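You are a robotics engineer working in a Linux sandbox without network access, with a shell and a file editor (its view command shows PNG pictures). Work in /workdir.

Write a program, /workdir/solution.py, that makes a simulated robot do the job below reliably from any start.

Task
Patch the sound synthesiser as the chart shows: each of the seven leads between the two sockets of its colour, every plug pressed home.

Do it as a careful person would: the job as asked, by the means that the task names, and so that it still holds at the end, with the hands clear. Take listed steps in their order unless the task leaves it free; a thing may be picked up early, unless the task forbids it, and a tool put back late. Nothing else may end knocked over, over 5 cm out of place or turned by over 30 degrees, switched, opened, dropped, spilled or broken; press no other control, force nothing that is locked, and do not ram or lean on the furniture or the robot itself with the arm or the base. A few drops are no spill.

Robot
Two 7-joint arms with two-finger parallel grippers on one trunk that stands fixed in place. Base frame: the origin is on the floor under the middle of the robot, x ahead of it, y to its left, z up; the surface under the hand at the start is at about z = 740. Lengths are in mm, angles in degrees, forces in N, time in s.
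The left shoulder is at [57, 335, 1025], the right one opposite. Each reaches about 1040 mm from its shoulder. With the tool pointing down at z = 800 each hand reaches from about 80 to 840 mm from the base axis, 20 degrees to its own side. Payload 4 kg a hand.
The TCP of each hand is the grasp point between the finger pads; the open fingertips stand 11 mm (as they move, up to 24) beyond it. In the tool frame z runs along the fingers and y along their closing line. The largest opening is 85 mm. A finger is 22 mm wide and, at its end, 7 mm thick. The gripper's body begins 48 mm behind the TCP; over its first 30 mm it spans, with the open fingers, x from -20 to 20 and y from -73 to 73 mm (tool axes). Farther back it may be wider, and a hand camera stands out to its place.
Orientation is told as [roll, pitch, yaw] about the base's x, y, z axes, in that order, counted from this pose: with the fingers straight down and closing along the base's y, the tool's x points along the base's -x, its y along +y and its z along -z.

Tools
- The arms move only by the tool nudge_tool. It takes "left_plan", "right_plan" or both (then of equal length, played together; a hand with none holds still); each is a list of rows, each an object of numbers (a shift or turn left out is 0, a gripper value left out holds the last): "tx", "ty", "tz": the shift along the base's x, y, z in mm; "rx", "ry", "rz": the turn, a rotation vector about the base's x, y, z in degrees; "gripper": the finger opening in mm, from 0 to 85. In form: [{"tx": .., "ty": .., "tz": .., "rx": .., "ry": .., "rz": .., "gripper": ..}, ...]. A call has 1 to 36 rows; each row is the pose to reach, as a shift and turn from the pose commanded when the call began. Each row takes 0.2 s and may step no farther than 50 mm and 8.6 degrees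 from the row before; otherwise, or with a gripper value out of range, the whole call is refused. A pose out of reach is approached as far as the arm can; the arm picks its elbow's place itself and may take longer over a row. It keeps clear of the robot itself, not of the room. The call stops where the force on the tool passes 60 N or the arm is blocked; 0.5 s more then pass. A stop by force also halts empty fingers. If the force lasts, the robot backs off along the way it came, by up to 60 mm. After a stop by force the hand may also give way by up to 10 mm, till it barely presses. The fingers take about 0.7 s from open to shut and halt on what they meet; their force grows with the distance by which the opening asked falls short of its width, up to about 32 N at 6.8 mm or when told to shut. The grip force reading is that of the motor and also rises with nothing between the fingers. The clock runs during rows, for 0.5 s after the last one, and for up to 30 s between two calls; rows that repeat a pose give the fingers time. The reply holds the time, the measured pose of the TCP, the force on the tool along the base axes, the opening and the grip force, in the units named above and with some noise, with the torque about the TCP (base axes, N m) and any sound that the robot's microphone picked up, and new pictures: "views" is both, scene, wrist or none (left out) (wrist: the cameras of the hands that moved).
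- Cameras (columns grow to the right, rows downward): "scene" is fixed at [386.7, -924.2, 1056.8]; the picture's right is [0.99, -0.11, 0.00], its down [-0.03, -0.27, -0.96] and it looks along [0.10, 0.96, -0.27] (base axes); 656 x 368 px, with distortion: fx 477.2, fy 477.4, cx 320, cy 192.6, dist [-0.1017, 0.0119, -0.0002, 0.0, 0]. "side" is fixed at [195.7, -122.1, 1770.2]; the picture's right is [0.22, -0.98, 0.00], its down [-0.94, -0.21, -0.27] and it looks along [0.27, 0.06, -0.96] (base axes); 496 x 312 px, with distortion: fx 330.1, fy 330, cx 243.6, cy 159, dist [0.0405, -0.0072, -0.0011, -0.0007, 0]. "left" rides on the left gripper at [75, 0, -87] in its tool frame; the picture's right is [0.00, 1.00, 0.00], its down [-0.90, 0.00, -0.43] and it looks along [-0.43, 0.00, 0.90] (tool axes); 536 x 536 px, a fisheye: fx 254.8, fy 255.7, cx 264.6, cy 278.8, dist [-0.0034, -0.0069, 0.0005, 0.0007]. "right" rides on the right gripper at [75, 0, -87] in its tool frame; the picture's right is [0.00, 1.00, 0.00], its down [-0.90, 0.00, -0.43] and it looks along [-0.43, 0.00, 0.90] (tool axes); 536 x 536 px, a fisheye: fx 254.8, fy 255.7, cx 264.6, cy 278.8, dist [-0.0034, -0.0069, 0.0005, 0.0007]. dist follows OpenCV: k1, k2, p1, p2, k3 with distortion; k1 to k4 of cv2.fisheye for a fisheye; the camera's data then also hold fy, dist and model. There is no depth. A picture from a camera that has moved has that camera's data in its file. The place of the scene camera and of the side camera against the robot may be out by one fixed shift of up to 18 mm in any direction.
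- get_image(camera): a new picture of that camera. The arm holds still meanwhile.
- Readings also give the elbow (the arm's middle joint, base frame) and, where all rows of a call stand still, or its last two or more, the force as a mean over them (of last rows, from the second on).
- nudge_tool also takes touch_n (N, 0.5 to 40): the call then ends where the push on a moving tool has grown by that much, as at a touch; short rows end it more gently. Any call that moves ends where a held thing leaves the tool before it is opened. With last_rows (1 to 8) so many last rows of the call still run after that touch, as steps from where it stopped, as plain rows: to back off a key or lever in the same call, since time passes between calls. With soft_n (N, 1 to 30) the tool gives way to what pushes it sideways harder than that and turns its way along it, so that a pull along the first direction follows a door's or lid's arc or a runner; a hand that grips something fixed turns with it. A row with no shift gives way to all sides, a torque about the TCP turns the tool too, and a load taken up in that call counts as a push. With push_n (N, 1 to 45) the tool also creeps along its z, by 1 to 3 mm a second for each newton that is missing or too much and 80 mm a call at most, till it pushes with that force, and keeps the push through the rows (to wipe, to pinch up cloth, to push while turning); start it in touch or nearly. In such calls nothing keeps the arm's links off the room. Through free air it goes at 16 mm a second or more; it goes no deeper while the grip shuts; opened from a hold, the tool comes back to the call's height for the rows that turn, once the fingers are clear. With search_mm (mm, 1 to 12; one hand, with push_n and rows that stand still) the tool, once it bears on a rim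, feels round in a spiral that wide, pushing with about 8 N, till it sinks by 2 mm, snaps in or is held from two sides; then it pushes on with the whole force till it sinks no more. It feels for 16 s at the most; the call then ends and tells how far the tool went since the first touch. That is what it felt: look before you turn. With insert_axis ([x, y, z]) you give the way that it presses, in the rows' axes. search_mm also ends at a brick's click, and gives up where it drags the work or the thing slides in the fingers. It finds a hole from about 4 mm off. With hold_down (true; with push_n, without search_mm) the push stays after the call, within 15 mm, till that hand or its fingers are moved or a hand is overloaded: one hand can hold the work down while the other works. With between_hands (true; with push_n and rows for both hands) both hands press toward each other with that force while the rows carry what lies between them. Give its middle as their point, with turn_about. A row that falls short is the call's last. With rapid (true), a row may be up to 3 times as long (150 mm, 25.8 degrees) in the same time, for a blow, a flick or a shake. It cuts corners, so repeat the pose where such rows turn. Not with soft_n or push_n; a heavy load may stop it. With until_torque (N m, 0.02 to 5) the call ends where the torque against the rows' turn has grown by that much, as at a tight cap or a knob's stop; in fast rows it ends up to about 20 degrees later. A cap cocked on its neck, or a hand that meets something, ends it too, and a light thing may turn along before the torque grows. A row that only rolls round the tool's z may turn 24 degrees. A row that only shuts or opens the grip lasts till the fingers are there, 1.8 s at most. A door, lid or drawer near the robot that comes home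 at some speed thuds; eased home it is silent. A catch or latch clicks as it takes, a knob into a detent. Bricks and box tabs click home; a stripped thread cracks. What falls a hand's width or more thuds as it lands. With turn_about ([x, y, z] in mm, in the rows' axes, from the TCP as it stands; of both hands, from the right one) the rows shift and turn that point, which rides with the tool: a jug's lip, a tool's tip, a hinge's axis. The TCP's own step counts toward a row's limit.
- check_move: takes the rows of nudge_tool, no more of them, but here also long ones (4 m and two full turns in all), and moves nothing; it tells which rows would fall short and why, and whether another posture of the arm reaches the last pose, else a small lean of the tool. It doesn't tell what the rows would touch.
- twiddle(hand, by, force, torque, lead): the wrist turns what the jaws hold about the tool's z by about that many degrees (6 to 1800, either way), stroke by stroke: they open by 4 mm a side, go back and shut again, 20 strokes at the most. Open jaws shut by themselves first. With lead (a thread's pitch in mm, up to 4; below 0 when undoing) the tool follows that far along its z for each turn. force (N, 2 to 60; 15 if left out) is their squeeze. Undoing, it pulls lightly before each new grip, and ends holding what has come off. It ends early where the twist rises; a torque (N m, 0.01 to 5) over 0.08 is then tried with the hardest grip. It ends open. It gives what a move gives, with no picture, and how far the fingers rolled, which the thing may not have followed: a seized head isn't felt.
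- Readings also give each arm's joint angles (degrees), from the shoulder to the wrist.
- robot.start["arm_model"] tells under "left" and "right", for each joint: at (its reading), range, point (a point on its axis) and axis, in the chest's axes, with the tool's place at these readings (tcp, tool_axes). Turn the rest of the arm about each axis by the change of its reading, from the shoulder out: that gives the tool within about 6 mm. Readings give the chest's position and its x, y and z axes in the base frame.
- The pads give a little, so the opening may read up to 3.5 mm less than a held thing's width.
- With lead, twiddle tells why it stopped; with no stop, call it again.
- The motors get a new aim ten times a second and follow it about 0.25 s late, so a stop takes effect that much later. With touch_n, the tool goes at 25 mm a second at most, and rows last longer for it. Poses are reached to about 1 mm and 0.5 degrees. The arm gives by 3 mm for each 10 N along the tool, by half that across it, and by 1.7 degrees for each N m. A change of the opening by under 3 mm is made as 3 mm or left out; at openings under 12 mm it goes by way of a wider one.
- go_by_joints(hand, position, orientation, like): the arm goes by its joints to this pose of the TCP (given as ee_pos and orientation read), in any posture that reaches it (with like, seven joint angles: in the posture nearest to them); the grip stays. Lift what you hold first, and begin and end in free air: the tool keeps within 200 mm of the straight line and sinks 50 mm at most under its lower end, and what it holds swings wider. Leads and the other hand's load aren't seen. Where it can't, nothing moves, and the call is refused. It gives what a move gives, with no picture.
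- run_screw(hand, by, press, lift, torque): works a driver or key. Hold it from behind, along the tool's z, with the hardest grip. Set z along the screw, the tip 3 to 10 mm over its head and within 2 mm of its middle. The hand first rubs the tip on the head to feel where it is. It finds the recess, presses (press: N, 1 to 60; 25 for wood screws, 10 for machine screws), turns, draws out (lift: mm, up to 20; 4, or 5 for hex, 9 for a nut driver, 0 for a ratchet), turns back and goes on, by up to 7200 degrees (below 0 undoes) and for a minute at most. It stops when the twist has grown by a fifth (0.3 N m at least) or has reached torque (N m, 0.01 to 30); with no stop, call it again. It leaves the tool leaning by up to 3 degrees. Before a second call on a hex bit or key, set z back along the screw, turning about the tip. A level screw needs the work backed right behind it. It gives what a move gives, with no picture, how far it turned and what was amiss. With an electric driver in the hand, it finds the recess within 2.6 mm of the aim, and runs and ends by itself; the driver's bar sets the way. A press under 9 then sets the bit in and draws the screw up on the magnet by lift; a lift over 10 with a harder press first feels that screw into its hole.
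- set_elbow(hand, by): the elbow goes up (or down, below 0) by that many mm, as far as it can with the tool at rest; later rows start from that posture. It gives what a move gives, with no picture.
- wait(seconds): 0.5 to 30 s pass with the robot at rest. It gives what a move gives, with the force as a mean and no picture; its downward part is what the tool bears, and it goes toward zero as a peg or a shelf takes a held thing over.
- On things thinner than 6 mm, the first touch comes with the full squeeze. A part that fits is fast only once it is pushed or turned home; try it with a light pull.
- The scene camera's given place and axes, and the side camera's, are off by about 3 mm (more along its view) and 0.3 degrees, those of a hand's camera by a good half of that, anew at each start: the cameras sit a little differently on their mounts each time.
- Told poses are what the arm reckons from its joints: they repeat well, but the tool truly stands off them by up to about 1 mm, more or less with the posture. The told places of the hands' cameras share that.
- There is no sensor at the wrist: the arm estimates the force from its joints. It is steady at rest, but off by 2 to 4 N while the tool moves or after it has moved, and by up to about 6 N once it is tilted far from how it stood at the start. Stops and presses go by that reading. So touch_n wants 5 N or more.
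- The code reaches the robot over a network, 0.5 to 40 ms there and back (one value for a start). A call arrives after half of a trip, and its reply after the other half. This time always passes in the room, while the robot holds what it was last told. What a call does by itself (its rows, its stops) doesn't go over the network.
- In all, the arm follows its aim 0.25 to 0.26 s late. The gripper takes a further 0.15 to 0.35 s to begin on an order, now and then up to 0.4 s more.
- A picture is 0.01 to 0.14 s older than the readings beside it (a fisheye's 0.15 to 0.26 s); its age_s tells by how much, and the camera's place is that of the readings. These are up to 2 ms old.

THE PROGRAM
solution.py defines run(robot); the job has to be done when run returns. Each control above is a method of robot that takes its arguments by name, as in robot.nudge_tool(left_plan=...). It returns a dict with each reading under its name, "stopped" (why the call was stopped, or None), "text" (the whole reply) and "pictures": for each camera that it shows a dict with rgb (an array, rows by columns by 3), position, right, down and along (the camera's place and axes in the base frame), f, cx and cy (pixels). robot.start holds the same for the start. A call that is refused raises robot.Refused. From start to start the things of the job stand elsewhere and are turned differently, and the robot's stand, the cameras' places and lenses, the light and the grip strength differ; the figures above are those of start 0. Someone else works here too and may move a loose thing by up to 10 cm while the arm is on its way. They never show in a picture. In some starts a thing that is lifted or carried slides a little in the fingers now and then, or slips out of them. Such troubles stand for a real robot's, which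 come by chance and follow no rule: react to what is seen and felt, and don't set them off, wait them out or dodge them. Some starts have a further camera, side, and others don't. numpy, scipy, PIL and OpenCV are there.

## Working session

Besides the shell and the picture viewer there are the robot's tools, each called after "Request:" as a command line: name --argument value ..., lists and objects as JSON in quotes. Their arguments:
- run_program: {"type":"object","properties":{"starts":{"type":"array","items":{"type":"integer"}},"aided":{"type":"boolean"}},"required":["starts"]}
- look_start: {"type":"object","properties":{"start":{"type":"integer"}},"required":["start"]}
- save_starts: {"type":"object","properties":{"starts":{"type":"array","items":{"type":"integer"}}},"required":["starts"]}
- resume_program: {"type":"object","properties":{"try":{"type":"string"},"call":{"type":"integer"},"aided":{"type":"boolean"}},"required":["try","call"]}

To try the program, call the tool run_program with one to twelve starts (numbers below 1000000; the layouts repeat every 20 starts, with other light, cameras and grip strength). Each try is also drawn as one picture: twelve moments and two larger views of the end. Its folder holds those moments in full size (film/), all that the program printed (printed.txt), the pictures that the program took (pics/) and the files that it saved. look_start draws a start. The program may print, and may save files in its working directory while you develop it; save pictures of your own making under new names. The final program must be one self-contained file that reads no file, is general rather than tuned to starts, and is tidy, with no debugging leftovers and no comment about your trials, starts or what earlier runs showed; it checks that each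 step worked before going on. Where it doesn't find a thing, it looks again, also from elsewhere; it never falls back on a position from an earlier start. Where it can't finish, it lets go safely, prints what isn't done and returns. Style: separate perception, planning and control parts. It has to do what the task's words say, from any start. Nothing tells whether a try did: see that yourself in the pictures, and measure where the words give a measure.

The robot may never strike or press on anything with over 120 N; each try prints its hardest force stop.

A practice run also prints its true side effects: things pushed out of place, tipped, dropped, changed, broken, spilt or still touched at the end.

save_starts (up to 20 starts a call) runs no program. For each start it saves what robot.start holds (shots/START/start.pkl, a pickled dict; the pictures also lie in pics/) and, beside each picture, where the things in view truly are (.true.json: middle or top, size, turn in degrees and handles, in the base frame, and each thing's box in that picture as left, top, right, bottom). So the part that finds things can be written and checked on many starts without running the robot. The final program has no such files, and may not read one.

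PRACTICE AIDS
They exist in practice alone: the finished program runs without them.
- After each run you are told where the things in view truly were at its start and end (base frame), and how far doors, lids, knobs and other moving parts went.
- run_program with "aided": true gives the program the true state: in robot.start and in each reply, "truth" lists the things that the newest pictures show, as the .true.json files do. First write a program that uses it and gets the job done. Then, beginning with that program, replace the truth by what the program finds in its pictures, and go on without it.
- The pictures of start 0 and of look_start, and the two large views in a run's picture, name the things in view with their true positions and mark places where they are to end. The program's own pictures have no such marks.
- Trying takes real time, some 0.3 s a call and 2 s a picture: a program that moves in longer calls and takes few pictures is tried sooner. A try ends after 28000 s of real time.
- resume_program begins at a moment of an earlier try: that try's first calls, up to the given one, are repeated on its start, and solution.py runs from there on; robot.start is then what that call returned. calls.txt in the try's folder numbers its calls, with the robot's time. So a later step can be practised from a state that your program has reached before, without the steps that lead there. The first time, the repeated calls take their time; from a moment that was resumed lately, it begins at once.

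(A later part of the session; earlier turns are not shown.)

```bash
cd /workdir; cat src/d_colour.py; cat dev/off.py; cat dev/ends.py; ls runs | tail -14
```

```text
# ======================================================================================
# Perception: colours
# ======================================================================================

# Tints are (log red - log green, log blue - log green), counted from the table's wood.
GREY_TINT = np.array([-0.18, 0.29])
TINTS = {"red": (0.70, 0.18), "yellow": (0.01, -0.72), "orange": (0.45, -0.36), "blue": (-0.47, 0.82),
         "purple": (0.14, 0.88), "green": (-0.76, -0.12), "white": (-0.18, 0.26)}
BACKGROUND_TINTS = [(0.0, 0.0), (0.08, -0.08)]
CORD_HUES = {"red": 6.0, "yellow": -88.0, "orange": -38.0, "blue": 109.0, "purple": 78.0, "green": -161.0, "white": 123.0}


def wood_tint(tints):
    """The wood's among a picture's tints, whatever the colour cast: common itself, and with grey common too."""
    step = 0.02
    edges = np.arange(-1.4, 1.4, step)
    counts = ndimage.gaussian_filter(np.histogram2d(*tints.T, bins=(edges, edges))[0], 1.5)
    paired = counts * (ndimage.shift(counts, -GREY_TINT / step, order=1) + 0.002 * counts.max())
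    wood = edges[list(np.unravel_index(np.argmax(paired), paired.shape))]
    for _ in range(4):
        near = tints[np.linalg.norm(tints - wood, axis=1) < 0.13]
        wood = near.mean(axis=0) if len(near) else wood
    return wood.astype(np.float32)


def tint_map(view):
    """Each pixel's tint, with the picture's colour cast taken out by way of the wood."""
    if "tint" not in view.maps:
        tint, light = view.log[..., ::2] - view.log[..., 1:2], view.light[::3, ::3]
        view.maps["tint"] = tint - wood_tint(tint[::3, ::3][light > np.percentile(light, 80) - 0.9])
    return view.maps["tint"]


def likeness(view, colour):
    """From 0 to 1 for each pixel: how much more it looks like this colour than like any other."""
    if colour not in view.maps:
        tint, own = tint_map(view), np.array(TINTS[colour], np.float32)
        rivals = np.array(BACKGROUND_TINTS + [t for name, t in TINTS.items() if name != colour], np.float32)
        ways = (own - rivals) / ((own - rivals) ** 2).sum(axis=1, keepdims=True)
        margin = (tint @ ways.T - (ways * (own + rivals) / 2).sum(axis=1)).min(axis=2)
        result = np.clip(0.5 + 1.5 * margin, 0.0, 1.0)
        if colour == "white":
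            usual = np.percentile(view.light[100:-100:3, 100:-100:3], 70)
            result *= np.clip(1.0 + (view.light - usual + 0.45) / 0.35, 0.0, 1.0)
        view.maps[colour] = result.astype(np.float32)
    return view.maps[colour]


def cord_likeness(view, colour):
    """Like likeness, but by the hue of the tint, for blur thins a cord's colour with that of the wood."""
    tint = tint_map(view)
    off = (np.degrees(np.arctan2(tint[..., 1], tint[..., 0])) - CORD_HUES[colour] + 180.0) % 360.0 - 180.0
    result = np.clip(2.5 - np.abs(off) / 8.0, 0.0, 1.0) * np.tanh(np.maximum(np.linalg.norm(tint, axis=-1) - 0.14, 0.0) / 0.1)
    if colour in ("blue", "white"):  # they have nearly the same hue
        result *= (view.light > cv2.GaussianBlur(view.light, (0, 0), 5.0)) == (colour == "white")
    return result.astype(np.float32)


def woodenness(view, points):
    """The share of the points in each set that show bare wood."""
    return (np.linalg.norm(view.sample(tint_map(view), points), axis=-1) < 0.17).mean(axis=-1)


# ======================================================================================
# Perception: the chart
# ======================================================================================

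CHART_HALF_WIDTH, CHART_LENGTH, CHART_LEAN = 215.0, 300.0, 27.0
CHART_DOTS = np.array([[63.6 * (column - 2.5), 201.0 - 40.0 * row, 0.0] for column, row in SOCKETS])


def chart_pose(x, y, z, yaw, lean):
    """The chart's frame: from the middle of its lower edge, x to the right and y up its face."""
    up = np.sin(np.radians(lean)) * heading(yaw) + np.cos(np.radians(lean)) * Z
    right = heading(yaw - 90.0)
    return Pose(np.array([x, y, z], float), np.c_[right, up, np.cross(right, up)])


def find_chart(view, panel):
    """The pose of the chart behind the panel, from the grid of dots in its diagram."""
    paper = np.log(cv2.medianBlur(view.rgb.astype(np.uint8), 21) + np.float32(6.0))
    spots = cv2.erode(np.tanh(np.linalg.norm(view.log - paper, axis=2) / 0.6), np.ones((4, 4), np.uint8))
    spots = cv2.GaussianBlur(spots, (0, 0), 1.6) - cv2.GaussianBlur(spots, (0, 0), 6.0)

    def score(params):
        return np.array([view.sample(spots, chart_pose(*row).world(CHART_DOTS)).mean() for row in params])

    feet = panel.world(level_grid((200.0, 0.0), 140.0, 240.0, 4.0, -PANEL_HEIGHT)).reshape(-1, 3)
    starts = []
    for yaw in bearing(panel.R[:, 0]) + np.arange(-45.0, 46.0, 3.0):
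        dots = chart_pose(0.0, 0.0, 0.0, yaw, CHART_LEAN).world(CHART_DOTS)
        values = view.sample(spots, feet[:, None] + dots).mean(axis=1)
        starts.append((values.max(), np.r_[feet[np.argmax(values)], yaw, CHART_LEAN]))
    starts.sort(key=lambda start: -start[0])
    fits = [climb(score, start, [2.0, 2.0, 1.0, 1.0, 0.3], rounds=2) for _, start in starts[:3]]
    return chart_pose(*max(fits, key=lambda fit: fit[1])[0])


def read_chart(view, chart):
    """The two sockets that the chart gives each colour, or None if it doesn't read clearly."""
    dots = chart.world(CHART_DOTS)
    if not view.sees(dots).all():
        return None
    ring = np.array([heading(degrees) for degrees in range(0, 360, 30)])
    inside = chart.world(CHART_DOTS[:, None] + 3.0 * ring)
    tints = np.median(view.sample(tint_map(view), inside), axis=1)
    lighter = np.median(view.sample(view.light, inside), axis=1) \
        - np.median(view.sample(view.light, chart.world(CHART_DOTS[:, None] + 15.0 * ring)), axis=1)
    names = [name for name in TINTS for _ in range(2)]
    costs = np.linalg.norm(tints[:, None] - np.array([TINTS[name] for name in names]), axis=2)
    costs[:, [name == "white" for name in names]] += 3.0 * np.maximum(0.05 - lighter, 0.0)[:, None]
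    rows, columns = optimize.linear_sum_assignment(costs)
    if any(costs[row, column] > min(0.55, costs[row].min() + 0.05) for row, column in zip(rows, columns)):
        return None
    return {name: [SOCKETS[row] for row, column in zip(rows, columns) if names[column] == name] for name in TINTS}
import pickle,glob,json,time,sys,os
sys.path.insert(0,'/workdir')
from mont import mont
for _f in sorted(glob.glob('/workdir/src/*.py')): exec(compile(open(_f).read(),_f,'exec'))
np.set_printoptions(precision=2,suppress=True,linewidth=200)
def tpose(o,h): return Pose(np.array(o[h+'_ee_pos'],float),Rotation.from_euler('xyz',o[h+'_orientation'],degrees=True).as_matrix()@TOOL_DOWN)
def startview(i,h,mount=CAMERA_IN_TOOL):
    s=pickle.load(open(f'/workdir/shots/{i}/start.pkl','rb')); return View(s['pictures'][h],tpose(s,h),s[h+'_width'],mount)
def logviews(run):
    log=pickle.load(open(glob.glob(f'/workdir/runs/{run}*')[0]+'/log.pkl','rb')); last=None; out=[]
    for n,k,o in log:
        if 'left_ee_pos' in o: last=o
        for h,p in o.get('pictures',{}).items():
            if np.ndim(p['rgb'])<3: p['rgb']=cv2.imdecode(p['rgb'],1)
            if h in HANDS and last: out.append((h,p,tpose(last,h),last[h+'_width'],last))
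    return out
def bgr(v,g=1): return np.ascontiguousarray(np.clip((v.rgb/255)**g*255,0,255).astype(np.uint8)[...,::-1])
def dots(im,uv,s=1,col=(0,0,255),r=1):
    for u in np.reshape(uv,(-1,2)): cv2.circle(im,tuple(int(a) for a in np.round(((u+.5)*s-.5)*8)),r*8,col,-1,cv2.LINE_AA,3)
def runviews(run):
    d=glob.glob(f'/workdir/runs/{run}*')[0]; i=int(d.split('start')[-1])
    M={}; L=logviews(run)
    for h in HANDS:
        f=[x for x in L if x[0]==h and x[4].get('arm_model')]
        if f: M[h]=camera_mount([View(*f[0][1:4])]); continue
        if os.path.exists(f'/workdir/shots/{i}/start.pkl'): M[h]=camera_mount([startview(i,h)])
    return [(h,View(p,T,w,M[h]),o) for h,p,T,w,o in L]
def truths(i):
    T={}
    for f in glob.glob(f'/workdir/shots/{i}/pics/*.true.json'):
        for t in json.load(open(f))['things']:
            T.setdefault(t['name'],{})[tuple(t['centre'])]=t
    return {k:list(v.values()) for k,v in T.items()}
def zoom(v,pt,half=60,s=4,g=1):
    c=np.round(v.project(pt)).astype(int); im=cv2.copyMakeBorder(bgr(v,g),half,half,half,half,0)
    c=np.clip(c,0,535)
    return cv2.resize(im[c[1]:c[1]+2*half,c[0]:c[0]+2*half],None,fx=s,fy=s,interpolation=cv2.INTER_CUBIC),c-half
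def load(run):
    """views by call number"""
    d=glob.glob(f'/workdir/runs/{run}*')[0] if '_' not in run else f'/workdir/runs/{run}'
    log=pickle.load(open(d+'/log.pkl','rb')); st=log[0][2]; M={}
    dec=lambda p:{**p,'rgb':cv2.imdecode(p['rgb'],1) if np.ndim(p['rgb'])<3 else p['rgb']}
    for h in HANDS: M[h]=camera_mount([View(dec(st['pictures'][h]),tpose(st,h),st[h+'_width'])])
    def view(i):
        n,k,o=log[i]; h=k['camera']; last=[x[2] for x in log[:i] if 'left_ee_pos' in x[2]][-1]
        v=View(dec(o['pictures'][h]),tpose(last,h),last[h+'_width'],M[h]); v.hand=h; v.truth=o.get('truth'); return v
    return log,view
def sheet(run,calls,name='v/a.png',cols=3,scale=0.8,g=0.7):
    log,view=load(run); ims=[]
    for i in calls:
        if log[i][0]!='get_image': continue
        v=view(i); im=cv2.resize(bgr(v,g),None,fx=scale,fy=scale,interpolation=cv2.INTER_AREA); cv2.putText(im,f'{i} {v.hand[0]}',(4,18),0,.6,(0,255,255),1); ims.append(im)
    while len(ims)%cols: ims.append(0*ims[0])
    cv2.imwrite(name,np.vstack([np.hstack(ims[k:k+cols]) for k in range(0,len(ims),cols)]))
def plainview(run,n,opening=85.):
    f=[x for x in glob.glob(f'/workdir/runs/{run}/pics/{n:03d}_*.json') if x.endswith(('left.json','right.json'))][0]; p=json.load(open(f)); p['rgb']=cv2.imread(f[:-4]+'png')[...,::-1]
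    C=np.array([[0,1,0],[-.9,0,-.4306],[-.4306,0,.9]]); u,_,vt=np.linalg.svd(np.array([p['right'],p['down'],p['along']]).T@C); R=u@vt
    v=View(p,Pose(np.array(p['position'])-R@CAMERA_IN_TOOL,R),opening); v.hand=f.split('_')[-1][:-5]; return v
# ends.py RUNPREFIX -> v/a.png : the right hand's last inspection picture of each try, cropped to the panel
exec(open('/workdir/dev/off.py').read())
ims=[]
for r in sorted(glob.glob(f'/workdir/runs/{sys.argv[1]}_start*'),key=lambda r:int(r.split('start')[1])):
    run=os.path.basename(r); best=None
    N=sorted(int(os.path.basename(f).split('_')[0]) for f in glob.glob(r+'/pics/*_right.json'))
    P=panel_pose(*json.load(open('/workdir/dev/lay.json'))[str(int(run.split('start')[1])%20)]['panel']) if os.path.exists('/workdir/dev/lay.json') else None
    for n in N[::-1][:8]:
        v=plainview(run,n)
        if v.position[2]>960: best=(n,v)
        if best and n!=N[-1]: break
    n,v=best
    pan,q=find_panel(v,(520.,-50.),200.,np.arange(-30.,31.,2.5))
    c=v.project(pan.world((0,-30,10))[None])[0].round().astype(int)
    im=cv2.copyMakeBorder(v.rgb[...,::-1].copy(),200,200,200,200,0)[c[1]+200-80:c[1]+200+90,c[0]+200-150:c[0]+200+130]
    im=cv2.resize((255*(im/255.)**.7).astype(np.uint8),None,fx=1.6,fy=1.6,interpolation=cv2.INTER_CUBIC)[::-1,::-1].copy()
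    cv2.putText(im,run,(4,16),0,.55,(0,0,255),1); ims.append(im)
while len(ims)%3: ims.append(0*ims[0])
cv2.imwrite('/workdir/v/a.png',np.vstack([np.hstack(ims[k:k+3]) for k in range(0,len(ims),3)]))
032_start77
034_start51
035_start58
035_start59
035_start60
035_start65
035_start68
035_start70
035_start71
035_start72
035_start74
035_start91
035_start95
035_start97
```

```bash
cd /workdir; cat src/e_plugs.py
```

```text
# ======================================================================================
# Perception: plugs
# ======================================================================================

LYING_MATCH, GLIMPSE_MATCH, STRETCH_MATCH = 0.77, 0.58, 0.5
HANGING_MATCH, HELD_MATCH, SEATED_MATCH = 0.68, 0.45, 0.62
FLANKS = np.array([(behind, radius, side) for side in (-1.0, 1.0) for behind, radius in
                   [(t, BARREL_RADIUS) for t in (1.5, 6.0, 10.5, 15.0, 19.5, 23.5)] + [(29.0, 3.5), (33.0, 2.6)]])
RIM_ANGLES = np.radians([38.0, 58.0, 122.0, 142.0])
STEP_ANGLES = np.radians([28.0, 152.0])
OUTLINE_WEIGHTS = unit(np.r_[np.ones(len(FLANKS)), np.full(len(RIM_ANGLES), 1.5), np.ones(len(STEP_ANGLES))] ** 0.5) ** 2


class Silhouettes:
    """Plugs at many trial places (one a row), with the directions in which a view has their edges."""

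    def __init__(self, view, shoulders, axes, blur):
        sight = shoulders - BARREL / 2 * axes - view.position
        reach = np.linalg.norm(sight, axis=1, keepdims=True)
        across = unit(np.cross(axes, sight))
        facing = np.where((axes * sight).sum(axis=1, keepdims=True) > 0, -1.0, 1.0)
        self.view, self.shoulders, self.axes, self.across = view, shoulders[:, None], axes[:, None], across[:, None]
        self.lengthwise = np.cross(sight / reach, across)[:, None]
        self.depthwise = (facing * np.cross(across, axes))[:, None]
        self.gap = (blur * reach / view.focal[0])[:, None]

    def along(self, ahead, aside=0.0):
        """Points so far ahead of the shoulder, and so far beside the axis."""
        return self.shoulders + np.reshape(ahead, (-1, 1)) * self.axes + np.reshape(aside, (-1, 1)) * self.across

    def rim(self, angles, way):
        return BARREL_RADIUS * (np.cos(angles)[:, None] * self.across + way * np.sin(angles)[:, None] * self.depthwise)

    def astride(self, edges, outward):
        """The pixels just inside and just outside these edges."""
        return self.view.project(edges - self.gap * outward), self.view.project(edges + self.gap * outward)

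    def contrast(self, inner, outer):
        return np.linalg.norm(pick(self.view.log, inner) - pick(self.view.log, outer), axis=-1)


def outline_match(view, colour, shoulders, axes, blur=1.2):
    """How well plugs at these places (one a row) match the picture; about 1 for a clear match."""
    plugs, like = Silhouettes(view, shoulders, axes, blur), likeness(view, colour)
    behind, radius, side = FLANKS.T
    edges = np.concatenate([plugs.along(-behind, radius * side),
                            plugs.shoulders + plugs.rim(RIM_ANGLES, 1.0),
                            plugs.along(0.5 - BARREL) + plugs.rim(STEP_ANGLES, -1.0)], axis=1)
    outward = np.concatenate([side[:, None] * plugs.across,
                              np.repeat(plugs.lengthwise, len(RIM_ANGLES), axis=1),
                              unit(np.sign(np.cos(STEP_ANGLES))[:, None] * plugs.across - plugs.lengthwise)], axis=1)
    inner, outer = plugs.astride(edges, outward)
    outline = 0.45 * (pick(like, inner) - pick(like, outer)) + 0.3 * np.tanh(plugs.contrast(inner, outer) / 0.6)
    filled = view.sample(like, plugs.along([-3.0, -9.0, -15.0, -21.0, -28.0, -35.0]))
    pin = plugs.along([5.0, 8.0, 11.0])
    pin_shows = np.minimum(*[plugs.contrast(view.project(pin), view.project(pin + s * (PIN_RADIUS + 1.5 * plugs.gap) * plugs.across))
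                             for s in (-1.0, 1.0)])
    beside_pin = view.sample(like, np.concatenate([pin + s * 4.0 * plugs.across for s in (-1.0, 1.0)], axis=1))
    return (outline @ OUTLINE_WEIGHTS + 0.3 * filled.mean(axis=1)
            + 0.08 * np.tanh(pin_shows / 0.4).mean(axis=1) - 0.15 * beside_pin.mean(axis=1))


def pin_match(view, shoulders, axes, blur):
    """Like outline_match, but for plugs near the camera, and by the edges of pin and shoulder alone."""
    plugs = Silhouettes(view, shoulders, axes, blur)

    def edge(points, outward):
        contrast = plugs.contrast(*plugs.astride(points, outward))
        return (contrast / (contrast + 0.4)).mean(axis=1)

    def flanks(ahead, radius):
        return sum(edge(plugs.along(ahead, side * radius), side * plugs.across) for side in (-1.0, 1.0)) / 2

    present = (flanks([3.5, 6.0, 8.5, 11.0, 12.5], PIN_RADIUS) + 0.2 * flanks([-0.5, -2.0], BARREL_RADIUS)
               + 0.4 * edge(plugs.along(PIN, [-0.6, 0.6]), plugs.lengthwise)
               + 0.6 * edge(plugs.shoulders + plugs.rim(RIM_ANGLES, 1.0), plugs.lengthwise))
    stray = 0.8 * flanks([-5.0, -2.0, PIN + 2.5, PIN + 5.0], PIN_RADIUS) + 0.2 * flanks([4.0, 7.0], BARREL_RADIUS)
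    return 0.65 * (present - stray)


def blobs(view, colour, points, size, count):
    """Indices into a grid of points where the colour is thickest, the thickest first."""
    like = view.sample(likeness(view, colour), points) * view.sees(points)
    thick = cv2.GaussianBlur(like, (0, 0), 0.6 * size) - cv2.GaussianBlur(like, (0, 0), 2.2 * size)
    peaks = np.argwhere((thick == ndimage.maximum_filter(thick, int(3 * size) | 1)) & (thick > 0.1))
    return [tuple(index) for index in peaks[np.argsort(-thick[tuple(peaks.T)])][:count]]


def _lying(params, level):
    """Shoulders and axes of plugs that lie on a level, for rows of (x, y, yaw) of the barrel's middle."""
    yaw = np.radians(params[:, 2])
    axes = np.stack([np.cos(yaw), np.sin(yaw), np.zeros_like(yaw)], axis=1)
    middles = np.c_[params[:, :2], np.full(len(params), level + BARREL_RADIUS)]
    return middles + BARREL / 2 * axes, axes


def _lying_matches(view, colour, around, reach, level):
    """The best fit of a plug lying on a level to each patch of its colour near a point."""
    def match(params, blur=1.2):
        return outline_match(view, colour, *_lying(params, level), blur)

    step = 2.0
    grid = level_grid(around, reach, reach, step, level + BARREL_RADIUS)
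    nudges = np.array([(along * heading(yaw)[0], along * heading(yaw)[1], yaw)
                       for yaw in range(0, 360, 12) for along in (-6, -3, 0, 3, 6, 9)], float)
    for index in blobs(view, colour, grid, BARREL_RADIUS / step, 14):
        trials = np.r_[grid[index][:2], 0.0] + nudges
        rough = match(trials, 2.0)
        fits = [climb(match, trials[half][np.argmax(rough[half])], [1.5, 1.5, 5.0], rounds=3)
                for half in (trials[:, 2] < 180, trials[:, 2] >= 180)]
        best, score = max(fits, key=lambda fit: fit[1])
        shoulders, axes = _lying(best[None], level)
        yield Plug(shoulders[0], axes[0], score)


def lying_plugs(view, colour, around, reach, least=LYING_MATCH):
    """The plugs of a colour that lie on the table near a point, the clearer first."""
    def on_wood(plug):
        sideways = 12.0 * np.cross(Z, plug.axis)
        flanks = np.array([plug.at(behind) for behind in np.linspace(-10.0, 36.0, 12)])
        return woodenness(view, np.r_[flanks + sideways, flanks - sideways]) > 0.3

    matches = _lying_matches(view, colour, around, reach, TABLE_Z)
    return distinct([plug for plug in matches if plug.score > least and on_wood(plug)], 10.0)[:2]


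def fallen_plugs(panel, view, colour, around, reach, least=LYING_MATCH):
    """The plugs of a colour that have fallen on the panel and lie in front of its knobs, the clearer first."""
    def on_panel(plug):
        x, y, _ = panel.local(plug.middle)
        return CASE_FRONT - 8.0 < x < ROW_PITCH + 8.0 and abs(y) < CASE_HALF_WIDTH

    if colour == "white":  # against the panel it has no colour of its own
        return []
    matches = _lying_matches(view, colour, around, reach, panel.p[2])
    return distinct([plug for plug in matches if plug.score > least and on_panel(plug)], 10.0)[:2]


def distinct(plugs, distance):
    """The plugs, the clearest first, without those that lie close to a clearer one."""
    kept = []
    for plug in sorted(plugs, key=lambda plug: -plug.score):
        if all(np.linalg.norm(plug.middle - better.middle) > distance for better in kept):
            kept.append(plug)
    return kept


def lying_stretches(view, colour, around, reach):
    """Stretches of a colour's cord; first those with bare table on both sides, a little way from a plug."""
    like = cord_likeness(view, colour)
    grid = level_grid(around, reach, reach, 2.0, TABLE_Z + CORD_RADIUS).reshape(-1, 3)
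    ways = np.array([heading(degrees) for degrees in range(0, 180, 10)])
    places = grid[(view.sample(like, grid) > 0.6) & view.sees(grid) & (woodenness(view, grid[:, None] + 9.0 * ways[::3]) > 0.4)]
    if not len(places):
        return []

    def pattern(alongs, asides):
        along, aside = np.array(list(itertools.product(alongs, asides))).T[..., None]
        blur = 3.0 * np.linalg.norm(places - view.position, axis=1)[:, None, None, None] / view.focal[0]
        return places[:, None, None] + along * ways[:, None] + (aside + np.sign(aside) * blur) * np.cross(Z, ways)[:, None]

    gaps = np.array([1.8, 3.0, 4.5, 6.0, 8.0, 10.0, 12.0, 14.0, 16.0])
    bare = np.minimum(*[woodenness(view, pattern(range(-15, 16, 5), side * gaps)) for side in (-1.0, 1.0)])
    scores = view.sample(like, pattern(range(-12, 13, 3), [0])).mean(axis=-1) * bare ** 1.5
    ends, found = [plug.middle for plug in lying_plugs(view, colour, around, reach + 60.0, 0.65)], []
    for place, way, score in zip(places, ways[scores.argmax(axis=1)], scores.max(axis=1)):
        onward = min((end - place for end in ends), key=np.linalg.norm, default=100.0 * way)
        axis, inset = way * np.copysign(1.0, way @ onward), min(np.linalg.norm(onward), 110.0)
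        found.append(Plug(place + BARREL / 2 * axis, axis, score - 0.003 * abs(inset - 65.0), inset))
    return distinct([plug for plug in found if plug.score > STRETCH_MATCH and plug.inset > 45.0], 20.0)[:10]


def clutter_beside(view, colour, plug):
    """How much of other leads lies where the fingers would come down on a lying plug."""
    sideways = np.cross(Z, plug.axis)
    points = np.array([plug.at(behind) + side * offset * sideways - 3.0 * Z
                       for behind in np.arange(0.0, 27.0, 2.0) for side in (-1, 1) for offset in np.arange(10.0, 18.1, 2.0)])
    others = np.max([view.sample(likeness(view, name), points) for name in TINTS if name != colour], axis=0)
    return float((others > 0.5).mean())


def cord_course(view, colour, plug):
    """Points a millimetre apart along the cord, from a lying plug to the lead's middle."""
    like, bends, ahead = likeness(view, colour), np.arange(-24.0, 25.0, 4.0), np.arange(2.0, 17.0, 2.0)
    course, way = [plug.at(BARREL + RELIEF) - (BARREL_RADIUS - CORD_RADIUS) * Z], bearing(-plug.axis)
    while len(course) < CORD_LENGTH / 2:
        ways = np.array([heading(way + bend) for bend in bends])
        best = np.argmax(view.sample(like, course[-1] + ahead[:, None] * ways[:, None]).mean(axis=1) - 0.003 * np.abs(bends))
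        course.append(course[-1] + ways[best])
        way += 0.3 * bends[best]
    return np.array(course)


def first_crossing(view, colour, plug):
    """1 if the cord behind a lying plug lies on the first lead that it crosses, -1 if under it, 0 if it crosses none."""
    course = cord_course(view, colour, plug)
    sideways = np.cross(Z, unit(np.gradient(course, axis=0)))
    flanks = view.sample(view.log, np.array([course + 5.0 * sideways, course - 5.0 * sideways]))
    marked = np.linalg.norm(flanks - ndimage.median_filter(flanks, (1, 41, 1)), axis=2) > 0.3
    on_table = woodenness(view, course[:, None] + 24.0 * np.array([heading(degrees) for degrees in range(0, 360, 10)])) > 0.5
    crossed = np.flatnonzero(ndimage.maximum_filter1d(marked, 27, axis=1).all(axis=0) & ndimage.minimum_filter1d(on_table, 27))
    if not len(crossed):
        return 0
    own = view.sample(likeness(view, colour), np.array([course - sideways, course, course + sideways])).max(axis=0)
    return 1 if own[crossed[0]:crossed[0] + 27].min() > 0.6 * np.median(own) else -1


def rated(view, colour, plugs):
    """A lead's lying plugs, their scores lowered where another lead would come along with them.

    A lead that is woven with another winds round it, unless it is lifted by the end that lies on top.
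    """
    crossings = [0 if plug.inset else first_crossing(view, colour, plug) for plug in plugs]
    return [replace(plug, score=plug.score - 10.0 * clutter_beside(view, colour, plug) - 3.5 * (crossing < 0 < max(crossings)))
            for plug, crossing in zip(plugs, crossings)]


def _hanging(params):
    """Shoulders and axes of hanging plugs, for rows of the barrel's middle and two leans."""
    axes = unit(np.c_[np.tan(np.radians(params[:, 3:5])), -np.ones(len(params))])
    return params[:, :3] + BARREL / 2 * axes, axes


def _fit_hanging(views, colour, start, doubt):
    def score(params, blur):
        return np.mean([outline_match(view, colour, *_hanging(params), blur) for view in views], axis=0) - doubt(params)

    leans = np.array([(0, 0, 0, a, b) for a in range(-45, 46, 9) for b in range(-45, 46, 9)], float)
    best = np.array(start, float)
    for _ in range(2):
        trials = np.vstack([best, best * [1, 1, 1, 0, 0] + leans])
        best, _ = climb(lambda params: score(params, 2.2), trials[np.argmax(score(trials, 2.2))], [3.0, 3.0, 3.0, 6.0, 6.0], rounds=2)
    best, value = climb(lambda params: score(params, 1.2), best, [1.0, 1.0, 1.0, 2.5, 2.5], rounds=3)
    shoulders, axes = _hanging(best[None])
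    return Plug(shoulders[0], axes[0], value)


def hanging_plug(views, colour, spot, reach=60.0):
    """The plug that hangs within about that reach of a spot, as all these views have it; None if there is none.

    A single view tells little of the depth, so there the expected height counts for much.
    """
    alone = len(views) == 1

    def doubt(params):
        off = params[:, :3] - spot
        stray = (1e-4 * np.maximum(np.hypot(off[:, 0], off[:, 1]) - reach, 0.0) ** 2
                 + 2e-4 * np.maximum(np.abs(off[:, 2]) - reach / 2, 0.0) ** 2)
        return stray + (1.0 if alone else 0.01) * (2e-5 * (params[:, 3:] ** 2).sum(axis=1) + 4e-4 * off[:, 2] ** 2)

    view, step = views[-1], 2.0
    sight = unit(spot - view.position)
    across = unit(np.cross(sight, Z))
    flat = level_grid((0.0, 0.0), reach + 60.0, reach + 30.0, step, 0.0)
    screen = spot + flat[..., :1] * across + flat[..., 1:2] * np.cross(across, sight)
    offsets = np.array([(depth, rise, lean) for depth in np.arange(-reach - 40.0, reach + 41.0, 4.0)
                        for rise in (-9, -6, -3, 0, 3, 6) for lean in range(-36, 37, 12)], float)
    starts = []
    for index in blobs(view, colour, screen, BARREL_RADIUS / step, 16):
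        middles = screen[index] + offsets[:, :1] * unit(screen[index] - view.position) + offsets[:, 1:2] * Z
        trials = np.c_[middles, offsets[:, 2:] * across[:2]]
        trials = trials[doubt(trials) <= max(doubt(trials).min(), 0.25)]
        values = np.mean([outline_match(v, colour, *_hanging(trials), 2.0) for v in views], axis=0) - doubt(trials)
        starts.append((values.max(), trials[np.argmax(values)]))
    starts.sort(key=lambda start: -start[0])
    best = max((_fit_hanging(views, colour, start, doubt) for _, start in starts[:3]), key=lambda plug: plug.score, default=None)
    return best if best and best.score > (GLIMPSE_MATCH if alone else HANGING_MATCH) else None


def swing(views, colour, plug):
    """How far a plug that hangs about there has moved between two pictures from one place."""
    shifts = np.array(list(itertools.product(np.arange(-12.0, 12.1, 1.0), np.arange(-6.0, 6.1, 1.0))))
    sight = unit(plug.middle - views[0].position)
    across = unit(np.cross(sight, Z))
    plane = np.array([across, np.cross(across, sight)])
    places = []
    for view in views:
        def score(params):
            return outline_match(view, colour, plug.shoulder + params @ plane, np.tile(plug.axis, (len(params), 1)))

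        values = score(shifts)
        weights = np.exp((values - values.max()) / 0.03)
        places.append(weights @ shifts / weights.sum())
    return float(np.linalg.norm(places[0] - places[1]))


def held_plug(view, colour, guess):
    """A held plug's place in the tool's frame, as the hand's own camera has it.

    The pads keep the plug in the tool's middle plane, and the camera lies in that plane too:
    it tells how far the plug has slid, and by foreshortening how it has turned, but no depth.
    """
    tool = view.tool

    def plugs(params):
        slant = np.radians(grip_slant(guess) + params[:, 1])
        axes = np.stack([np.sin(slant), np.zeros_like(slant), np.cos(slant)], axis=1)
        return guess.middle * [1.0, 0.0, 1.0] + (params[:, :1] + BARREL / 2) * axes + params[:, 2:] * Y, axes

    def match(params, blur):
        shoulders, axes = plugs(params)
        shoulders, axes = tool.world(shoulders), axes @ tool.R.T
        by_pin = pin_match(view, shoulders, axes, blur)
        if colour == "white":  # against the panel it has no colour of its own
            return by_pin
        return (by_pin + outline_match(view, colour, shoulders, axes, blur)) / 2

    def score(params, blur):
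        return match(params, blur) - 0.015 * np.abs(params[:, 0]) - (params[:, 1:] ** 2) @ [0.004, 0.01]

    trials = np.array(list(itertools.product(range(-12, 13), range(-12, 13, 4), [0])), float)
    best, _ = climb(lambda params: score(params, 1.2), trials[np.argmax(score(trials, 1.8))], [0.8, 2.0, 0.4])
    shoulders, axes = plugs(best[None])
    return Plug(shoulders[0], axes[0], float(match(best[None], 1.2)[0]))


def grip_slant(plug):
    """The angle from the tool's z to a held plug's pin, towards the camera."""
    return float(np.degrees(np.arctan2(plug.axis[0], plug.axis[2])))


def cord_near(view, mouth):
    """How much of the panel about a socket, in square mm, is hidden by coloured cords."""
    way = unit((mouth - view.position) * [1.0, 1.0, 0.0])
    patch = level_grid((6.0, 0.0), 15.0, 8.0, 1.0, 0.0)
    points = mouth + patch[..., :1] * way + patch[..., 1:2] * np.cross(Z, way)
    like = np.max([view.sample(likeness(view, colour), points) for colour in TINTS if colour != "white"], axis=0)
    return float((like > 0.6).sum())


def _height_by_ring(view, mouth):
    """How high a white plug stands, by how much of its socket's dark ring shows in front of it."""
    sight = mouth - view.position
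    way = unit(sight * [1.0, 1.0, 0.0])
    grey = view.rgb.mean(axis=2)
    steps = np.arange(-BARREL_RADIUS, BARREL_RADIUS, 0.25)
    strip = mouth + steps[:, None, None] * way + np.arange(-2.0, 2.1)[:, None] * np.cross(Z, way)
    around = np.median(view.sample(grey, mouth + 10.0 * np.array([heading(degrees) for degrees in range(0, 360, 20)])))
    dark = np.clip((0.58 - view.sample(grey, strip).mean(axis=1) / around) / 0.12, 0.0, 1.0)
    return float(min(0.25 * dark.sum() / np.tan(np.radians(angle_between(sight, -Z))), 6.0))


def standing_plug(view, colour, panel, socket):
    """How far a plug's shoulder stands above its socket; None if no plug is to be seen there."""
    mouth = panel.world(socket_place(socket))
    if not view.sees(mouth):
        return None
    if colour == "white":
        return _height_by_ring(view, mouth)
    rows = np.array(list(itertools.product(np.arange(-1.0, 13.0, 0.5), (-3, 0, 3), (-3, 0, 3))), float)
    axes = unit(np.c_[np.tan(np.radians(rows[:, 1:])), -np.ones(len(rows))])
    values = outline_match(view, colour, mouth - rows[:, :1] * axes, axes)
    return float(rows[np.argmax(values), 0]) if values.max() > SEATED_MATCH else None
```

```bash
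cd /workdir; cat src/a_head.py src/b_view.py src/c_panel.py src/g_control.py
```

```text
"""Patch a desktop synthesiser as its chart shows.

One hand lifts a lead from above by a plug. The other takes the plug that hangs from it in a grip
that suits a socket, the first hand takes its own plug afresh in the same way, and each hand then
presses its plug into the socket that the chart names. Lengths are in mm, angles in degrees.

Parts: geometry, perception, planning, control, and the job itself.
"""
import contextlib
import functools
import itertools
from dataclasses import dataclass, field, replace

import cv2
import numpy as np
from scipy import ndimage, optimize
from scipy.spatial.transform import Rotation

# ======================================================================================
# Geometry
# ======================================================================================

X, Y, Z = np.eye(3)
TOOL_DOWN = np.diag([-1.0, 1.0, -1.0])
HANDS = ("left", "right")
SIDE = {"left": 1.0, "right": -1.0}
OTHER = {"left": "right", "right": "left"}

TABLE_Z = 740.0
PANEL_HEIGHT = 45.0
COLUMN_PITCH, ROW_PITCH = 54.0, 34.0
SOCKETS = [(c, r) for c, rows in enumerate((2, 3, 3, 3, 3, 1)) for r in range(rows)]
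CASE_FRONT, CASE_BACK, CASE_HALF_WIDTH = -62.0, 100.0, 175.0
KNOBS = (53.0, -146.0, 0.0), (75.0, 146.0, 20.0)

PIN, BARREL, RELIEF = 14.0, 26.0, 8.0
PIN_RADIUS, BARREL_RADIUS = 1.75, 5.5
CORD_LENGTH, CORD_RADIUS = 300.0, 1.6

FINGER_TIP, FINGER_HALF_WIDTH = 24.0, 11.0
CAMERA_IN_TOOL = np.array([75.0, 0.0, -87.0])


def unit(v):
    v = np.asarray(v, float)
    return v / np.maximum(np.linalg.norm(v, axis=-1, keepdims=True), 1e-9)


def turn(axis, degrees):
    return Rotation.from_rotvec(unit(axis) * np.radians(degrees)).as_matrix()


def heading(degrees):
    return np.array([np.cos(np.radians(degrees)), np.sin(np.radians(degrees)), 0.0])


def bearing(v):
    return float(np.degrees(np.arctan2(v[1], v[0])))


def angle_between(a, b):
    return float(np.degrees(np.arccos(np.clip(unit(a) @ unit(b), -1.0, 1.0))))


def attitude(yaw, pitch):
    """Tool axes: pitch below 0 points the fingers along the yaw, with the camera underneath."""
    return turn(Z, yaw) @ turn(Y, pitch) @ TOOL_DOWN


@dataclass
class Pose:
    p: np.ndarray
    R: np.ndarray

    def world(self, local):
        return self.p + np.asarray(local, float) @ self.R.T

    def local(self, world):
        return (np.asarray(world, float) - self.p) @ self.R

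    def shifted(self, by):
        return Pose(self.p + np.asarray(by, float), self.R)

    def backed(self, distance):
        return self.shifted(-distance * self.R[:, 2])

    def blend(self, other, share):
        spin = Rotation.from_matrix(other.R @ self.R.T).as_rotvec()
        return Pose(self.p + share * (other.p - self.p),
                    Rotation.from_rotvec(share * spin).as_matrix() @ self.R)

    def gap(self, other):
        """Distance and angle to another pose."""
        return (float(np.linalg.norm(other.p - self.p)),
                float(np.degrees(Rotation.from_matrix(other.R @ self.R.T).magnitude())))


def placing(local, world, R):
    """The tool pose with axes R that puts a point of the tool on a point of the room."""
    return Pose(np.asarray(world, float) - R @ np.asarray(local, float), R)


def socket_place(socket):
    """A socket (column, row) in the panel's frame: x towards the knobs, y to the left."""
    return np.array([ROW_PITCH * (1 - socket[1]), COLUMN_PITCH * (2.5 - socket[0]), 0.0])


@dataclass
class Plug:
    """A plug by its shoulder (where the pin leaves the barrel) and the way its pin points.

    With an inset it stands for a stretch of the cord, that far in from the real plug.
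    """
    shoulder: np.ndarray
    axis: np.ndarray
    score: float = 0.0
    inset: float = 0.0

    def at(self, behind):
        return self.shoulder - behind * self.axis

    @property
    def tip(self):
        return self.at(-PIN)

    @property
    def middle(self):
        return self.at(BARREL / 2)

    def seen_from(self, pose):
        return Plug(pose.local(self.shoulder), self.axis @ pose.R, self.score, self.inset)

# ======================================================================================
# Perception: cameras
# ======================================================================================

FIELD_OF_VIEW = 58.0


class View:
    """A picture from a hand's fisheye camera, with the pose of the tool that carried it."""

    def __init__(self, picture, tool, opening, mount=CAMERA_IN_TOOL):
        self.rgb = np.asarray(picture["rgb"], np.float32)
        self.tool, self.opening = tool, opening
        self.position = tool.world(mount)
        u, _, vt = np.linalg.svd(np.array([picture["right"], picture["down"], picture["along"]], float))
        self.axes = u @ vt
        self.focal = np.array([picture["f"], picture.get("fy", picture["f"])], float)
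        self.centre = np.array([picture["cx"], picture["cy"]], float)
        self.dist = np.asarray(picture.get("dist", np.zeros(4)), float)
        self.log = np.log(cv2.GaussianBlur(self.rgb, (0, 0), 0.6) + 6.0)
        self.light = self.log.mean(axis=2)
        self.maps = {}

    def _bend(self, angle):
        k, a = self.dist, angle * angle
        return 1 + a * (k[0] + a * (k[1] + a * (k[2] + a * k[3])))

    def project(self, points):
        q = (np.asarray(points, float) - self.position) @ self.axes.T
        radius = np.maximum(np.hypot(q[..., 0], q[..., 1]), 1e-9)
        angle = np.minimum(np.arctan2(radius, q[..., 2]), 1.5)
        return q[..., :2] * (angle * self._bend(angle) / radius)[..., None] * self.focal + self.centre

    def ray(self, pixels):
        flat = (np.asarray(pixels, float) - self.centre) / self.focal
        bent = np.maximum(np.linalg.norm(flat, axis=-1), 1e-9)
        angle = bent
        for _ in range(5):
            angle = bent / self._bend(angle)
        q = np.concatenate([flat * (np.sin(angle) / bent)[..., None], np.cos(angle)[..., None]], axis=-1)
        return q @ self.axes

    def on_level(self, pixels, z):
        ray = self.ray(pixels)
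        return self.position + ray * ((z - self.position[2]) / np.minimum(ray[..., 2], -1e-3))[..., None]

    def sample(self, image, points):
        return pick(image, self.project(points))

    def in_field(self, points):
        return unit(np.asarray(points, float) - self.position) @ self.axes[2] > np.cos(np.radians(FIELD_OF_VIEW))

    def behind_gripper(self, points):
        """Whether the line of sight to each point runs into the camera's own gripper."""
        eye = self.tool.local(self.position)
        way = self.tool.local(points) - eye
        half = self.opening / 2
        tip = finger_tip(self.opening)
        hidden = np.zeros(way.shape[:-1], bool)
        for x in (19.0, 11.0, 0.0, -11.0):
            share = (x - eye[0]) / np.minimum(way[..., 0], -1e-6)
            y, z = np.abs(eye[1] + share * way[..., 1]), eye[2] + share * way[..., 2]
            pad = (z < tip + 1) & (y > half - 0.5) & (y < half + 10 + 0.12 * (tip - z)) & (x < 12)
            links = (z < tip - 34) & (y > np.interp(z, [-50, tip - 40], [3, half - 1])) \
                & (y < np.interp(z, [-70, tip - 34], [80, half + 30]))
            hidden |= (share < 1) & (pad | links | ((z < -44) & (y < 80)))
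        return hidden

    def sees(self, points):
        return self.in_field(points) & ~self.behind_gripper(points)


def finger_tip(opening):
    """How far the fingertips stand beyond the TCP."""
    return float(np.interp(opening, [0, 12, 25, 40, 55, 70, 85], [24.0, 24.0, 23.5, 22.0, 19.6, 16.0, 11.0]))


def pick(image, pixels):
    """Bilinear samples of an image at pixel positions of any shape."""
    flat = np.asarray(pixels, np.float32).reshape(-1, 2)
    count, width = len(flat), 4096
    padded = np.zeros((-(-count // width) * width, 2), np.float32) if count > width else flat
    if count > width:
        padded[:count] = flat
    grid = padded.reshape(-1, min(width, len(padded)), 2)
    values = cv2.remap(image, grid, None, cv2.INTER_LINEAR, borderMode=cv2.BORDER_REPLICATE)
    return values.reshape((-1,) + image.shape[2:])[:count].reshape(np.shape(pixels)[:-1] + image.shape[2:])


def level_grid(centre, half_x, half_y, step, z):
    """Points of a level rectangle; rows run along x and columns along y."""
    xs = centre[0] + np.arange(-half_x, half_x + step / 2, step)
    ys = centre[1] + np.arange(-half_y, half_y + step / 2, step)
    gx, gy = np.meshgrid(xs, ys, indexing="ij")
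    return np.stack([gx, gy, np.full_like(gx, z)], axis=-1)


def climb(score, start, steps, rounds=4, shrink=0.5):
    """Maximise a score that takes many parameter rows at once, by a shrinking pattern search."""
    best, steps = np.array(start, float), np.array(steps, float)
    if len(best) <= 4:
        pattern = np.array(list(itertools.product((0, -1, 1), repeat=len(best))), float)
    else:
        every = np.array(list(itertools.product((0, -1, 1), repeat=len(best))), float)
        pattern = every[np.abs(every).sum(axis=1) <= 3]
    value = 0.0
    for _ in range(rounds):
        for _ in range(12):
            trials = best + pattern * steps
            values = score(trials)
            winner = int(np.argmax(values))
            best, value = trials[winner], float(values[winner])
            if winner == 0:
                break
        steps = steps * shrink
    return best, value


PAD_OUTLINE = np.array([[9.0, 50.76, 1.0], [9.0, 50.76, 10.8], [9.0, 42.5, 10.8],
                        [-10.33, 42.5, 10.7], [-10.33, 42.5, -12.0]])


def camera_mount(views):
    """Where the camera truly sits on its gripper, from the outline of the wide open fingertips."""
    shares = np.linspace(0.2, 0.8, 7)[:, None]
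    points, ahead = [], []
    for a, b in zip(PAD_OUTLINE[:-1], PAD_OUTLINE[1:]):
        points.append(a + shares * (b - a))
        ahead.append(points[-1] + unit(b - a))
    mirror = np.array([1.0, -1.0, 1.0])
    points, ahead = np.vstack(points), np.vstack(ahead)
    points, ahead = np.vstack([points, points * mirror]), np.vstack([ahead, ahead * mirror])
    outward = np.repeat([1.0, -1.0], len(points) // 2)[:, None]

    def contrast(offsets):
        total = np.zeros(len(offsets))
        for view in views:
            here = view.project(view.tool.world(points - offsets[:, None]))
            along = unit(view.project(view.tool.world(ahead - offsets[:, None])) - here)
            normal = outward * np.stack([-along[..., 1], along[..., 0]], axis=-1)
            grey = view.rgb.mean(axis=2)
            outside, inside = pick(grey, here + 0.9 * normal), pick(grey, here - 0.9 * normal)
            level = pick(grey, here + 3.0 * normal) + 10.0
            total += np.clip((outside - inside) / np.maximum(level, outside + 10.0), -0.1, 0.6).mean(axis=1)
        return total / len(views) - 0.0002 * (offsets ** 2).sum(axis=1)

    coarse = np.array(list(itertools.product(*[np.arange(-span, span + 0.1, 0.8) for span in (4.8, 4.8, 8.0)])))
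    offset, _ = climb(contrast, coarse[np.argmax(contrast(coarse))], [0.4] * 3)
    return views[0].tool.local(views[0].position) + offset


# ======================================================================================
# Perception: the panel
# ======================================================================================

PANEL_MATCH = 0.6


def _panel_marks():
    """Dark points of the panel's print, each with two light points beside it."""
    dark, beside = [], []
    for socket in SOCKETS:
        for degrees in range(0, 360, 30):
            way = heading(degrees)
            dark.append(socket_place(socket) + 4.7 * way)
            beside.append([socket_place(socket) + 7.3 * way] * 2)
    for y in COLUMN_PITCH * np.arange(-2, 3):
        for x in np.arange(-52.0, 60.0, 6.0):
            dark.append([x, y, 0.0])
            beside.append([[x, y - 2.4, 0.0], [x, y + 2.4, 0.0]])
    return np.array(dark), np.array(beside)


PANEL_DARK, PANEL_BESIDE = _panel_marks()


def panel_pose(x, y, z, yaw):
    return Pose(np.array([x, y, z], float), turn(Z, yaw))


def _panel_template(step):
    """The panel's dark print as seen from above, with a margin."""
    grid = level_grid((0.0, 0.0), 66.0, 168.0, 0.5, 0.0)
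    dark = np.zeros(grid.shape[:2], np.float32)
    for socket in SOCKETS:
        dark[np.linalg.norm(grid - socket_place(socket), axis=-1) < 6.0] = 1.0
    for y in COLUMN_PITCH * np.arange(-2, 3):
        dark[(np.abs(grid[..., 1] - y) < 1.0) & (grid[..., 0] > -60.0)] = 1.0
    for column in range(6):
        knob = socket_place((column, 1)) + 64.0 * X
        dark[np.linalg.norm(grid - knob, axis=-1) < 9.0] = 1.0
    dark[(np.abs(grid[..., 1]) > 161.0) | ((grid[..., 0] < -58.5) & (grid[..., 0] > -62.0))] = 1.0
    size = (int(168.0 / step) * 2 + 1, int(66.0 / step) * 2 + 1)
    return _band(-cv2.resize(dark, size, interpolation=cv2.INTER_AREA), step)


def _band(image, step):
    return cv2.GaussianBlur(image, (0, 0), 2.2 / step) - cv2.GaussianBlur(image, (0, 0), 8.0 / step)


def search_panel(view, around, reach, yaws):
    """Likely poses of the panel within reach of a point, the best match first."""
    step = 2.0
    template = _panel_template(step)
    grid = level_grid((0.0, 0.0), reach + 66.0, reach + 168.0, step, 0.0)
    found = []
    for yaw in yaws:
        frame = panel_pose(around[0], around[1], TABLE_Z + PANEL_HEIGHT, yaw)
        points = frame.world(grid)
        seen = cv2.erode(view.sees(points).astype(np.uint8), np.ones((5, 5), np.uint8))
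        image = np.clip(_band(view.sample(view.light, points), step), -0.3, 0.2) * seen
        match = cv2.matchTemplate(image, template, cv2.TM_CCORR)
        energy = cv2.matchTemplate(image ** 2, np.ones_like(template), cv2.TM_CCORR)
        match /= np.sqrt((energy + 0.001 * template.size) * (template ** 2).sum())
        i, j = np.unravel_index(np.argmax(match), match.shape)
        found.append((float(match[i, j]), Pose(frame.world([i * step - reach, j * step - reach, 0.0]), frame.R)))
    return [pose for _, pose in sorted(found, key=lambda item: -item[0])[:3]]


def _print_contrast(view, params, dark, beside):
    """For rows of (x, y, z, yaw): how much darker each printed mark is than what lies beside it."""
    cos, sin = np.cos(np.radians(params[:, 3:])), np.sin(np.radians(params[:, 3:]))

    def light(marks):
        points = np.stack([params[:, :1] + cos * marks[:, 0] - sin * marks[:, 1],
                           params[:, 1:2] + sin * marks[:, 0] + cos * marks[:, 1],
                           params[:, 2:3] + marks[:, 2]], axis=-1)
        return view.sample(view.light, points)

    return np.tanh((0.5 * (light(beside[:, 0]) + light(beside[:, 1])) - light(dark)) / 0.7)


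def fit_panel(view, guess, slack=3.0):
    """The panel's pose as this view has it, and how well its print matches (0 to 1)."""
    points = guess.world(PANEL_DARK)
    sight = points - view.position
    pixels_per_mm = view.focal[0] * np.abs(unit(sight)[:, 2]) / np.linalg.norm(sight, axis=1)
    usable = view.sees(points) & (pixels_per_mm > 0.3)
    if usable.sum() < 40:
        return guess, 0.0
    dark, beside = PANEL_DARK[usable], PANEL_BESIDE[usable]

    def score(params):
        return _print_contrast(view, params, dark, beside).mean(axis=1)

    start = np.r_[guess.p, bearing(guess.R[:, 0])]
    shifts = np.arange(-slack, slack + 0.1, 1.0)
    trials = start + np.array(list(itertools.product(shifts, shifts, (-1.5, 0, 1.5), (-0.7, 0, 0.7))))
    best, _ = climb(score, trials[np.argmax(score(trials))], [0.8, 0.8, 0.6, 0.4], rounds=5, shrink=0.6)
    matched = _print_contrast(view, best[None], dark, beside)[0]
    return panel_pose(*best), float((matched > 0.12).mean())


def find_panel(view, around, reach, yaws):
    fits = [fit_panel(view, guess) for guess in search_panel(view, around, reach, yaws)]
    return max(fits, key=lambda fit: fit[1])



# ======================================================================================
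# Control
# ======================================================================================

ROW_MM, ROW_DEGREES, MOST_ROWS = 46.0, 8.0, 34
ARM_GIVE, WIGGLE = 0.45, 1.2


class Setback(Exception):
    """A step didn't work; the job takes stock and goes on from there."""


class Missed(Setback):
    """The fingers shut where a plug should have been, and there was none."""


def shift_row(shift):
    return dict(zip(("tx", "ty", "tz"), map(float, shift)))


class Arms:
    """Both arms with their grippers and cameras."""

    def __init__(self, robot):
        self.robot, self.state = robot, robot.start
        self.mounts = dict.fromkeys(HANDS, CAMERA_IN_TOOL)
        self.snaps = self.pops = 0  # how often a plug was heard to go home, and to come out

    def _note(self, reply):
        self.state = reply
        self.snaps += str(reply.get("heard")).count("snap")
        self.pops += str(reply.get("heard")).count("pop")
        return reply

    @property
    def latched(self):
        return self.snaps - self.pops

    def pose(self, hand):
        turned = Rotation.from_euler("xyz", self.state[hand + "_orientation"], degrees=True).as_matrix()
        return Pose(np.array(self.state[hand + "_ee_pos"], float), turned @ TOOL_DOWN)

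    def poses(self):
        return {hand: self.pose(hand) for hand in HANDS}

    def joints(self, hand):
        return np.radians(self.state[hand + "_joint angles"])

    def width(self, hand):
        return float(self.state[hand + "_width"])

    def lift_force(self, hand):
        return float(self.state[hand + "_contact_force"][2])

    def view(self, hand, picture):
        return View(picture, self.pose(hand), self.width(hand), self.mounts[hand])

    def look(self, hand):
        return self.view(hand, self.robot.get_image(camera=hand)["pictures"][hand])

    def wait(self, seconds):
        self._note(self.robot.wait(seconds=seconds))

    def _nudge(self, plans, **options):
        try:
            return self._note(self.robot.nudge_tool(**{hand + "_plan": rows for hand, rows in plans.items()}, **options))
        except self.robot.Refused as refusal:
            raise Setback(f"a move was refused: {refusal}") from refusal

    def _rows(self, hand, poses, opening):
        start, rows = self.pose(hand), []
        for pose in poses:
            spin = Rotation.from_matrix(pose.R @ start.R.T).as_rotvec(degrees=True)
            rows.append({**shift_row(pose.p - start.p), **dict(zip(("rx", "ry", "rz"), map(float, spin)))})
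            if opening is not None:
                rows[-1]["gripper"] = opening
        return rows

    def steps(self, legs, step=ROW_MM):
        """The poses of the moving hands, row by row."""
        now = {hand: self.pose(hand) for hand in HANDS if any(hand in leg for leg in legs)}
        steps = []
        for leg in legs:
            goal, size = {**now, **leg}, 0.0
            for hand in now:
                way = [between(hand, now[hand], goal[hand], share) for share in np.linspace(0.0, 1.0, 5)]
                distance, angle = np.max([a.gap(b) for a, b in zip(way, way[1:])], axis=0)
                size = max(size, 4 * distance / step, 4 * angle / ROW_DEGREES)
            count = int(np.ceil(size - 1e-6))
            steps += [{hand: between(hand, now[hand], goal[hand], (k + 1) / count) for hand in now} for k in range(count)]
            now = goal
        return steps or [now]

    def _follow(self, steps, openings=None, **options):
        return self._nudge({hand: self._rows(hand, [poses[hand] for poses in steps], (openings or {}).get(hand))
                            for hand in steps[0]}, **options)

    def _retrace(self, way):
        """Take the hands back to the start of a way that they have followed in part."""
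        def distance(k):
            return sum(np.dot(self.pose(hand).gap(pose), (1.0, 5.0)) for hand, pose in way[k].items())

        self._follow(self.steps(way[min(range(len(way)), key=distance)::-1])[:MOST_ROWS])

    def move(self, legs, openings=None, step=ROW_MM, rest=0, touch=None, gently=False):
        """Take the hands through the legs' poses. Gives whether a touch ended the move."""
        steps = self.steps(legs, step)
        if gently:
            steps = eased([{hand: self.pose(hand) for hand in steps[0]}] + steps)
        steps += steps[-1:] * rest
        while steps:
            starts = {hand: self.pose(hand) for hand in steps[0]}
            batch = list(itertools.takewhile(lambda poses: all(starts[hand].gap(pose)[1] < 165.0 for hand, pose in poses.items()),
                                             steps[:MOST_ROWS]))
            steps = steps[len(batch):]
            stopped = self._follow(batch, openings, **({} if touch is None else {"touch_n": touch}))["stopped"]
            if stopped and touch is not None:
                return True
            if stopped:
                raise Setback(stopped)
            for hand, pose in batch[-1].items():
                distance, angle = self.pose(hand).gap(pose)
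                if touch is None and (distance > 20.0 or angle > 5.0):
                    self._retrace([starts] + batch)
                    raise Setback(f"the {hand} hand fell short by {distance:.0f} mm and {angle:.0f} degrees")
        return False

    def take_posture(self, hand, joints):
        """Bring the arm into another posture for the pose that it has, if there is a way to it."""
        with contextlib.suppress(self.robot.Refused):
            self._note(self.robot.go_by_joints(hand=hand, position=self.state[hand + "_ee_pos"],
                                               orientation=self.state[hand + "_orientation"], like=np.degrees(joints).tolist()))

    def settle(self, hand, pose, tolerance=0.5):
        """Bring a hand to a nearby pose as closely as the arm allows."""
        for _ in range(3):
            self.move([{hand: pose}], step=12.0)
            if np.linalg.norm((self.pose(hand).p - pose.p)[:2]) < tolerance:
                break

    def grip(self, hand, opening):
        self._nudge({hand: [{"gripper": opening}]})
        return self.width(hand)

    def _push(self, hand, rows, force, way, **options):
        """Push along a way, then take the load off again. Gives the pose reached."""
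        self._nudge({hand: rows}, push_n=force, insert_axis=way.tolist(), **options)
        reached = self.pose(hand)
        if self.lift_force(hand) > 6.0:
            self._nudge({hand: [shift_row(-ARM_GIVE * self.lift_force(hand) * way)]})
        return reached

    def press(self, hand, force, way):
        """Push while circling a little, which frees a pin that binds in its socket."""
        return self._push(hand, [shift_row(WIGGLE * heading(60.0 * k) * (2 < k < 9)) for k in range(10)], force, way)

    def feel_round(self, hand, force, width):
        """Push down and search in a spiral for a hole."""
        return self._push(hand, [{}] * 3, force, -Z, search_mm=width)
```

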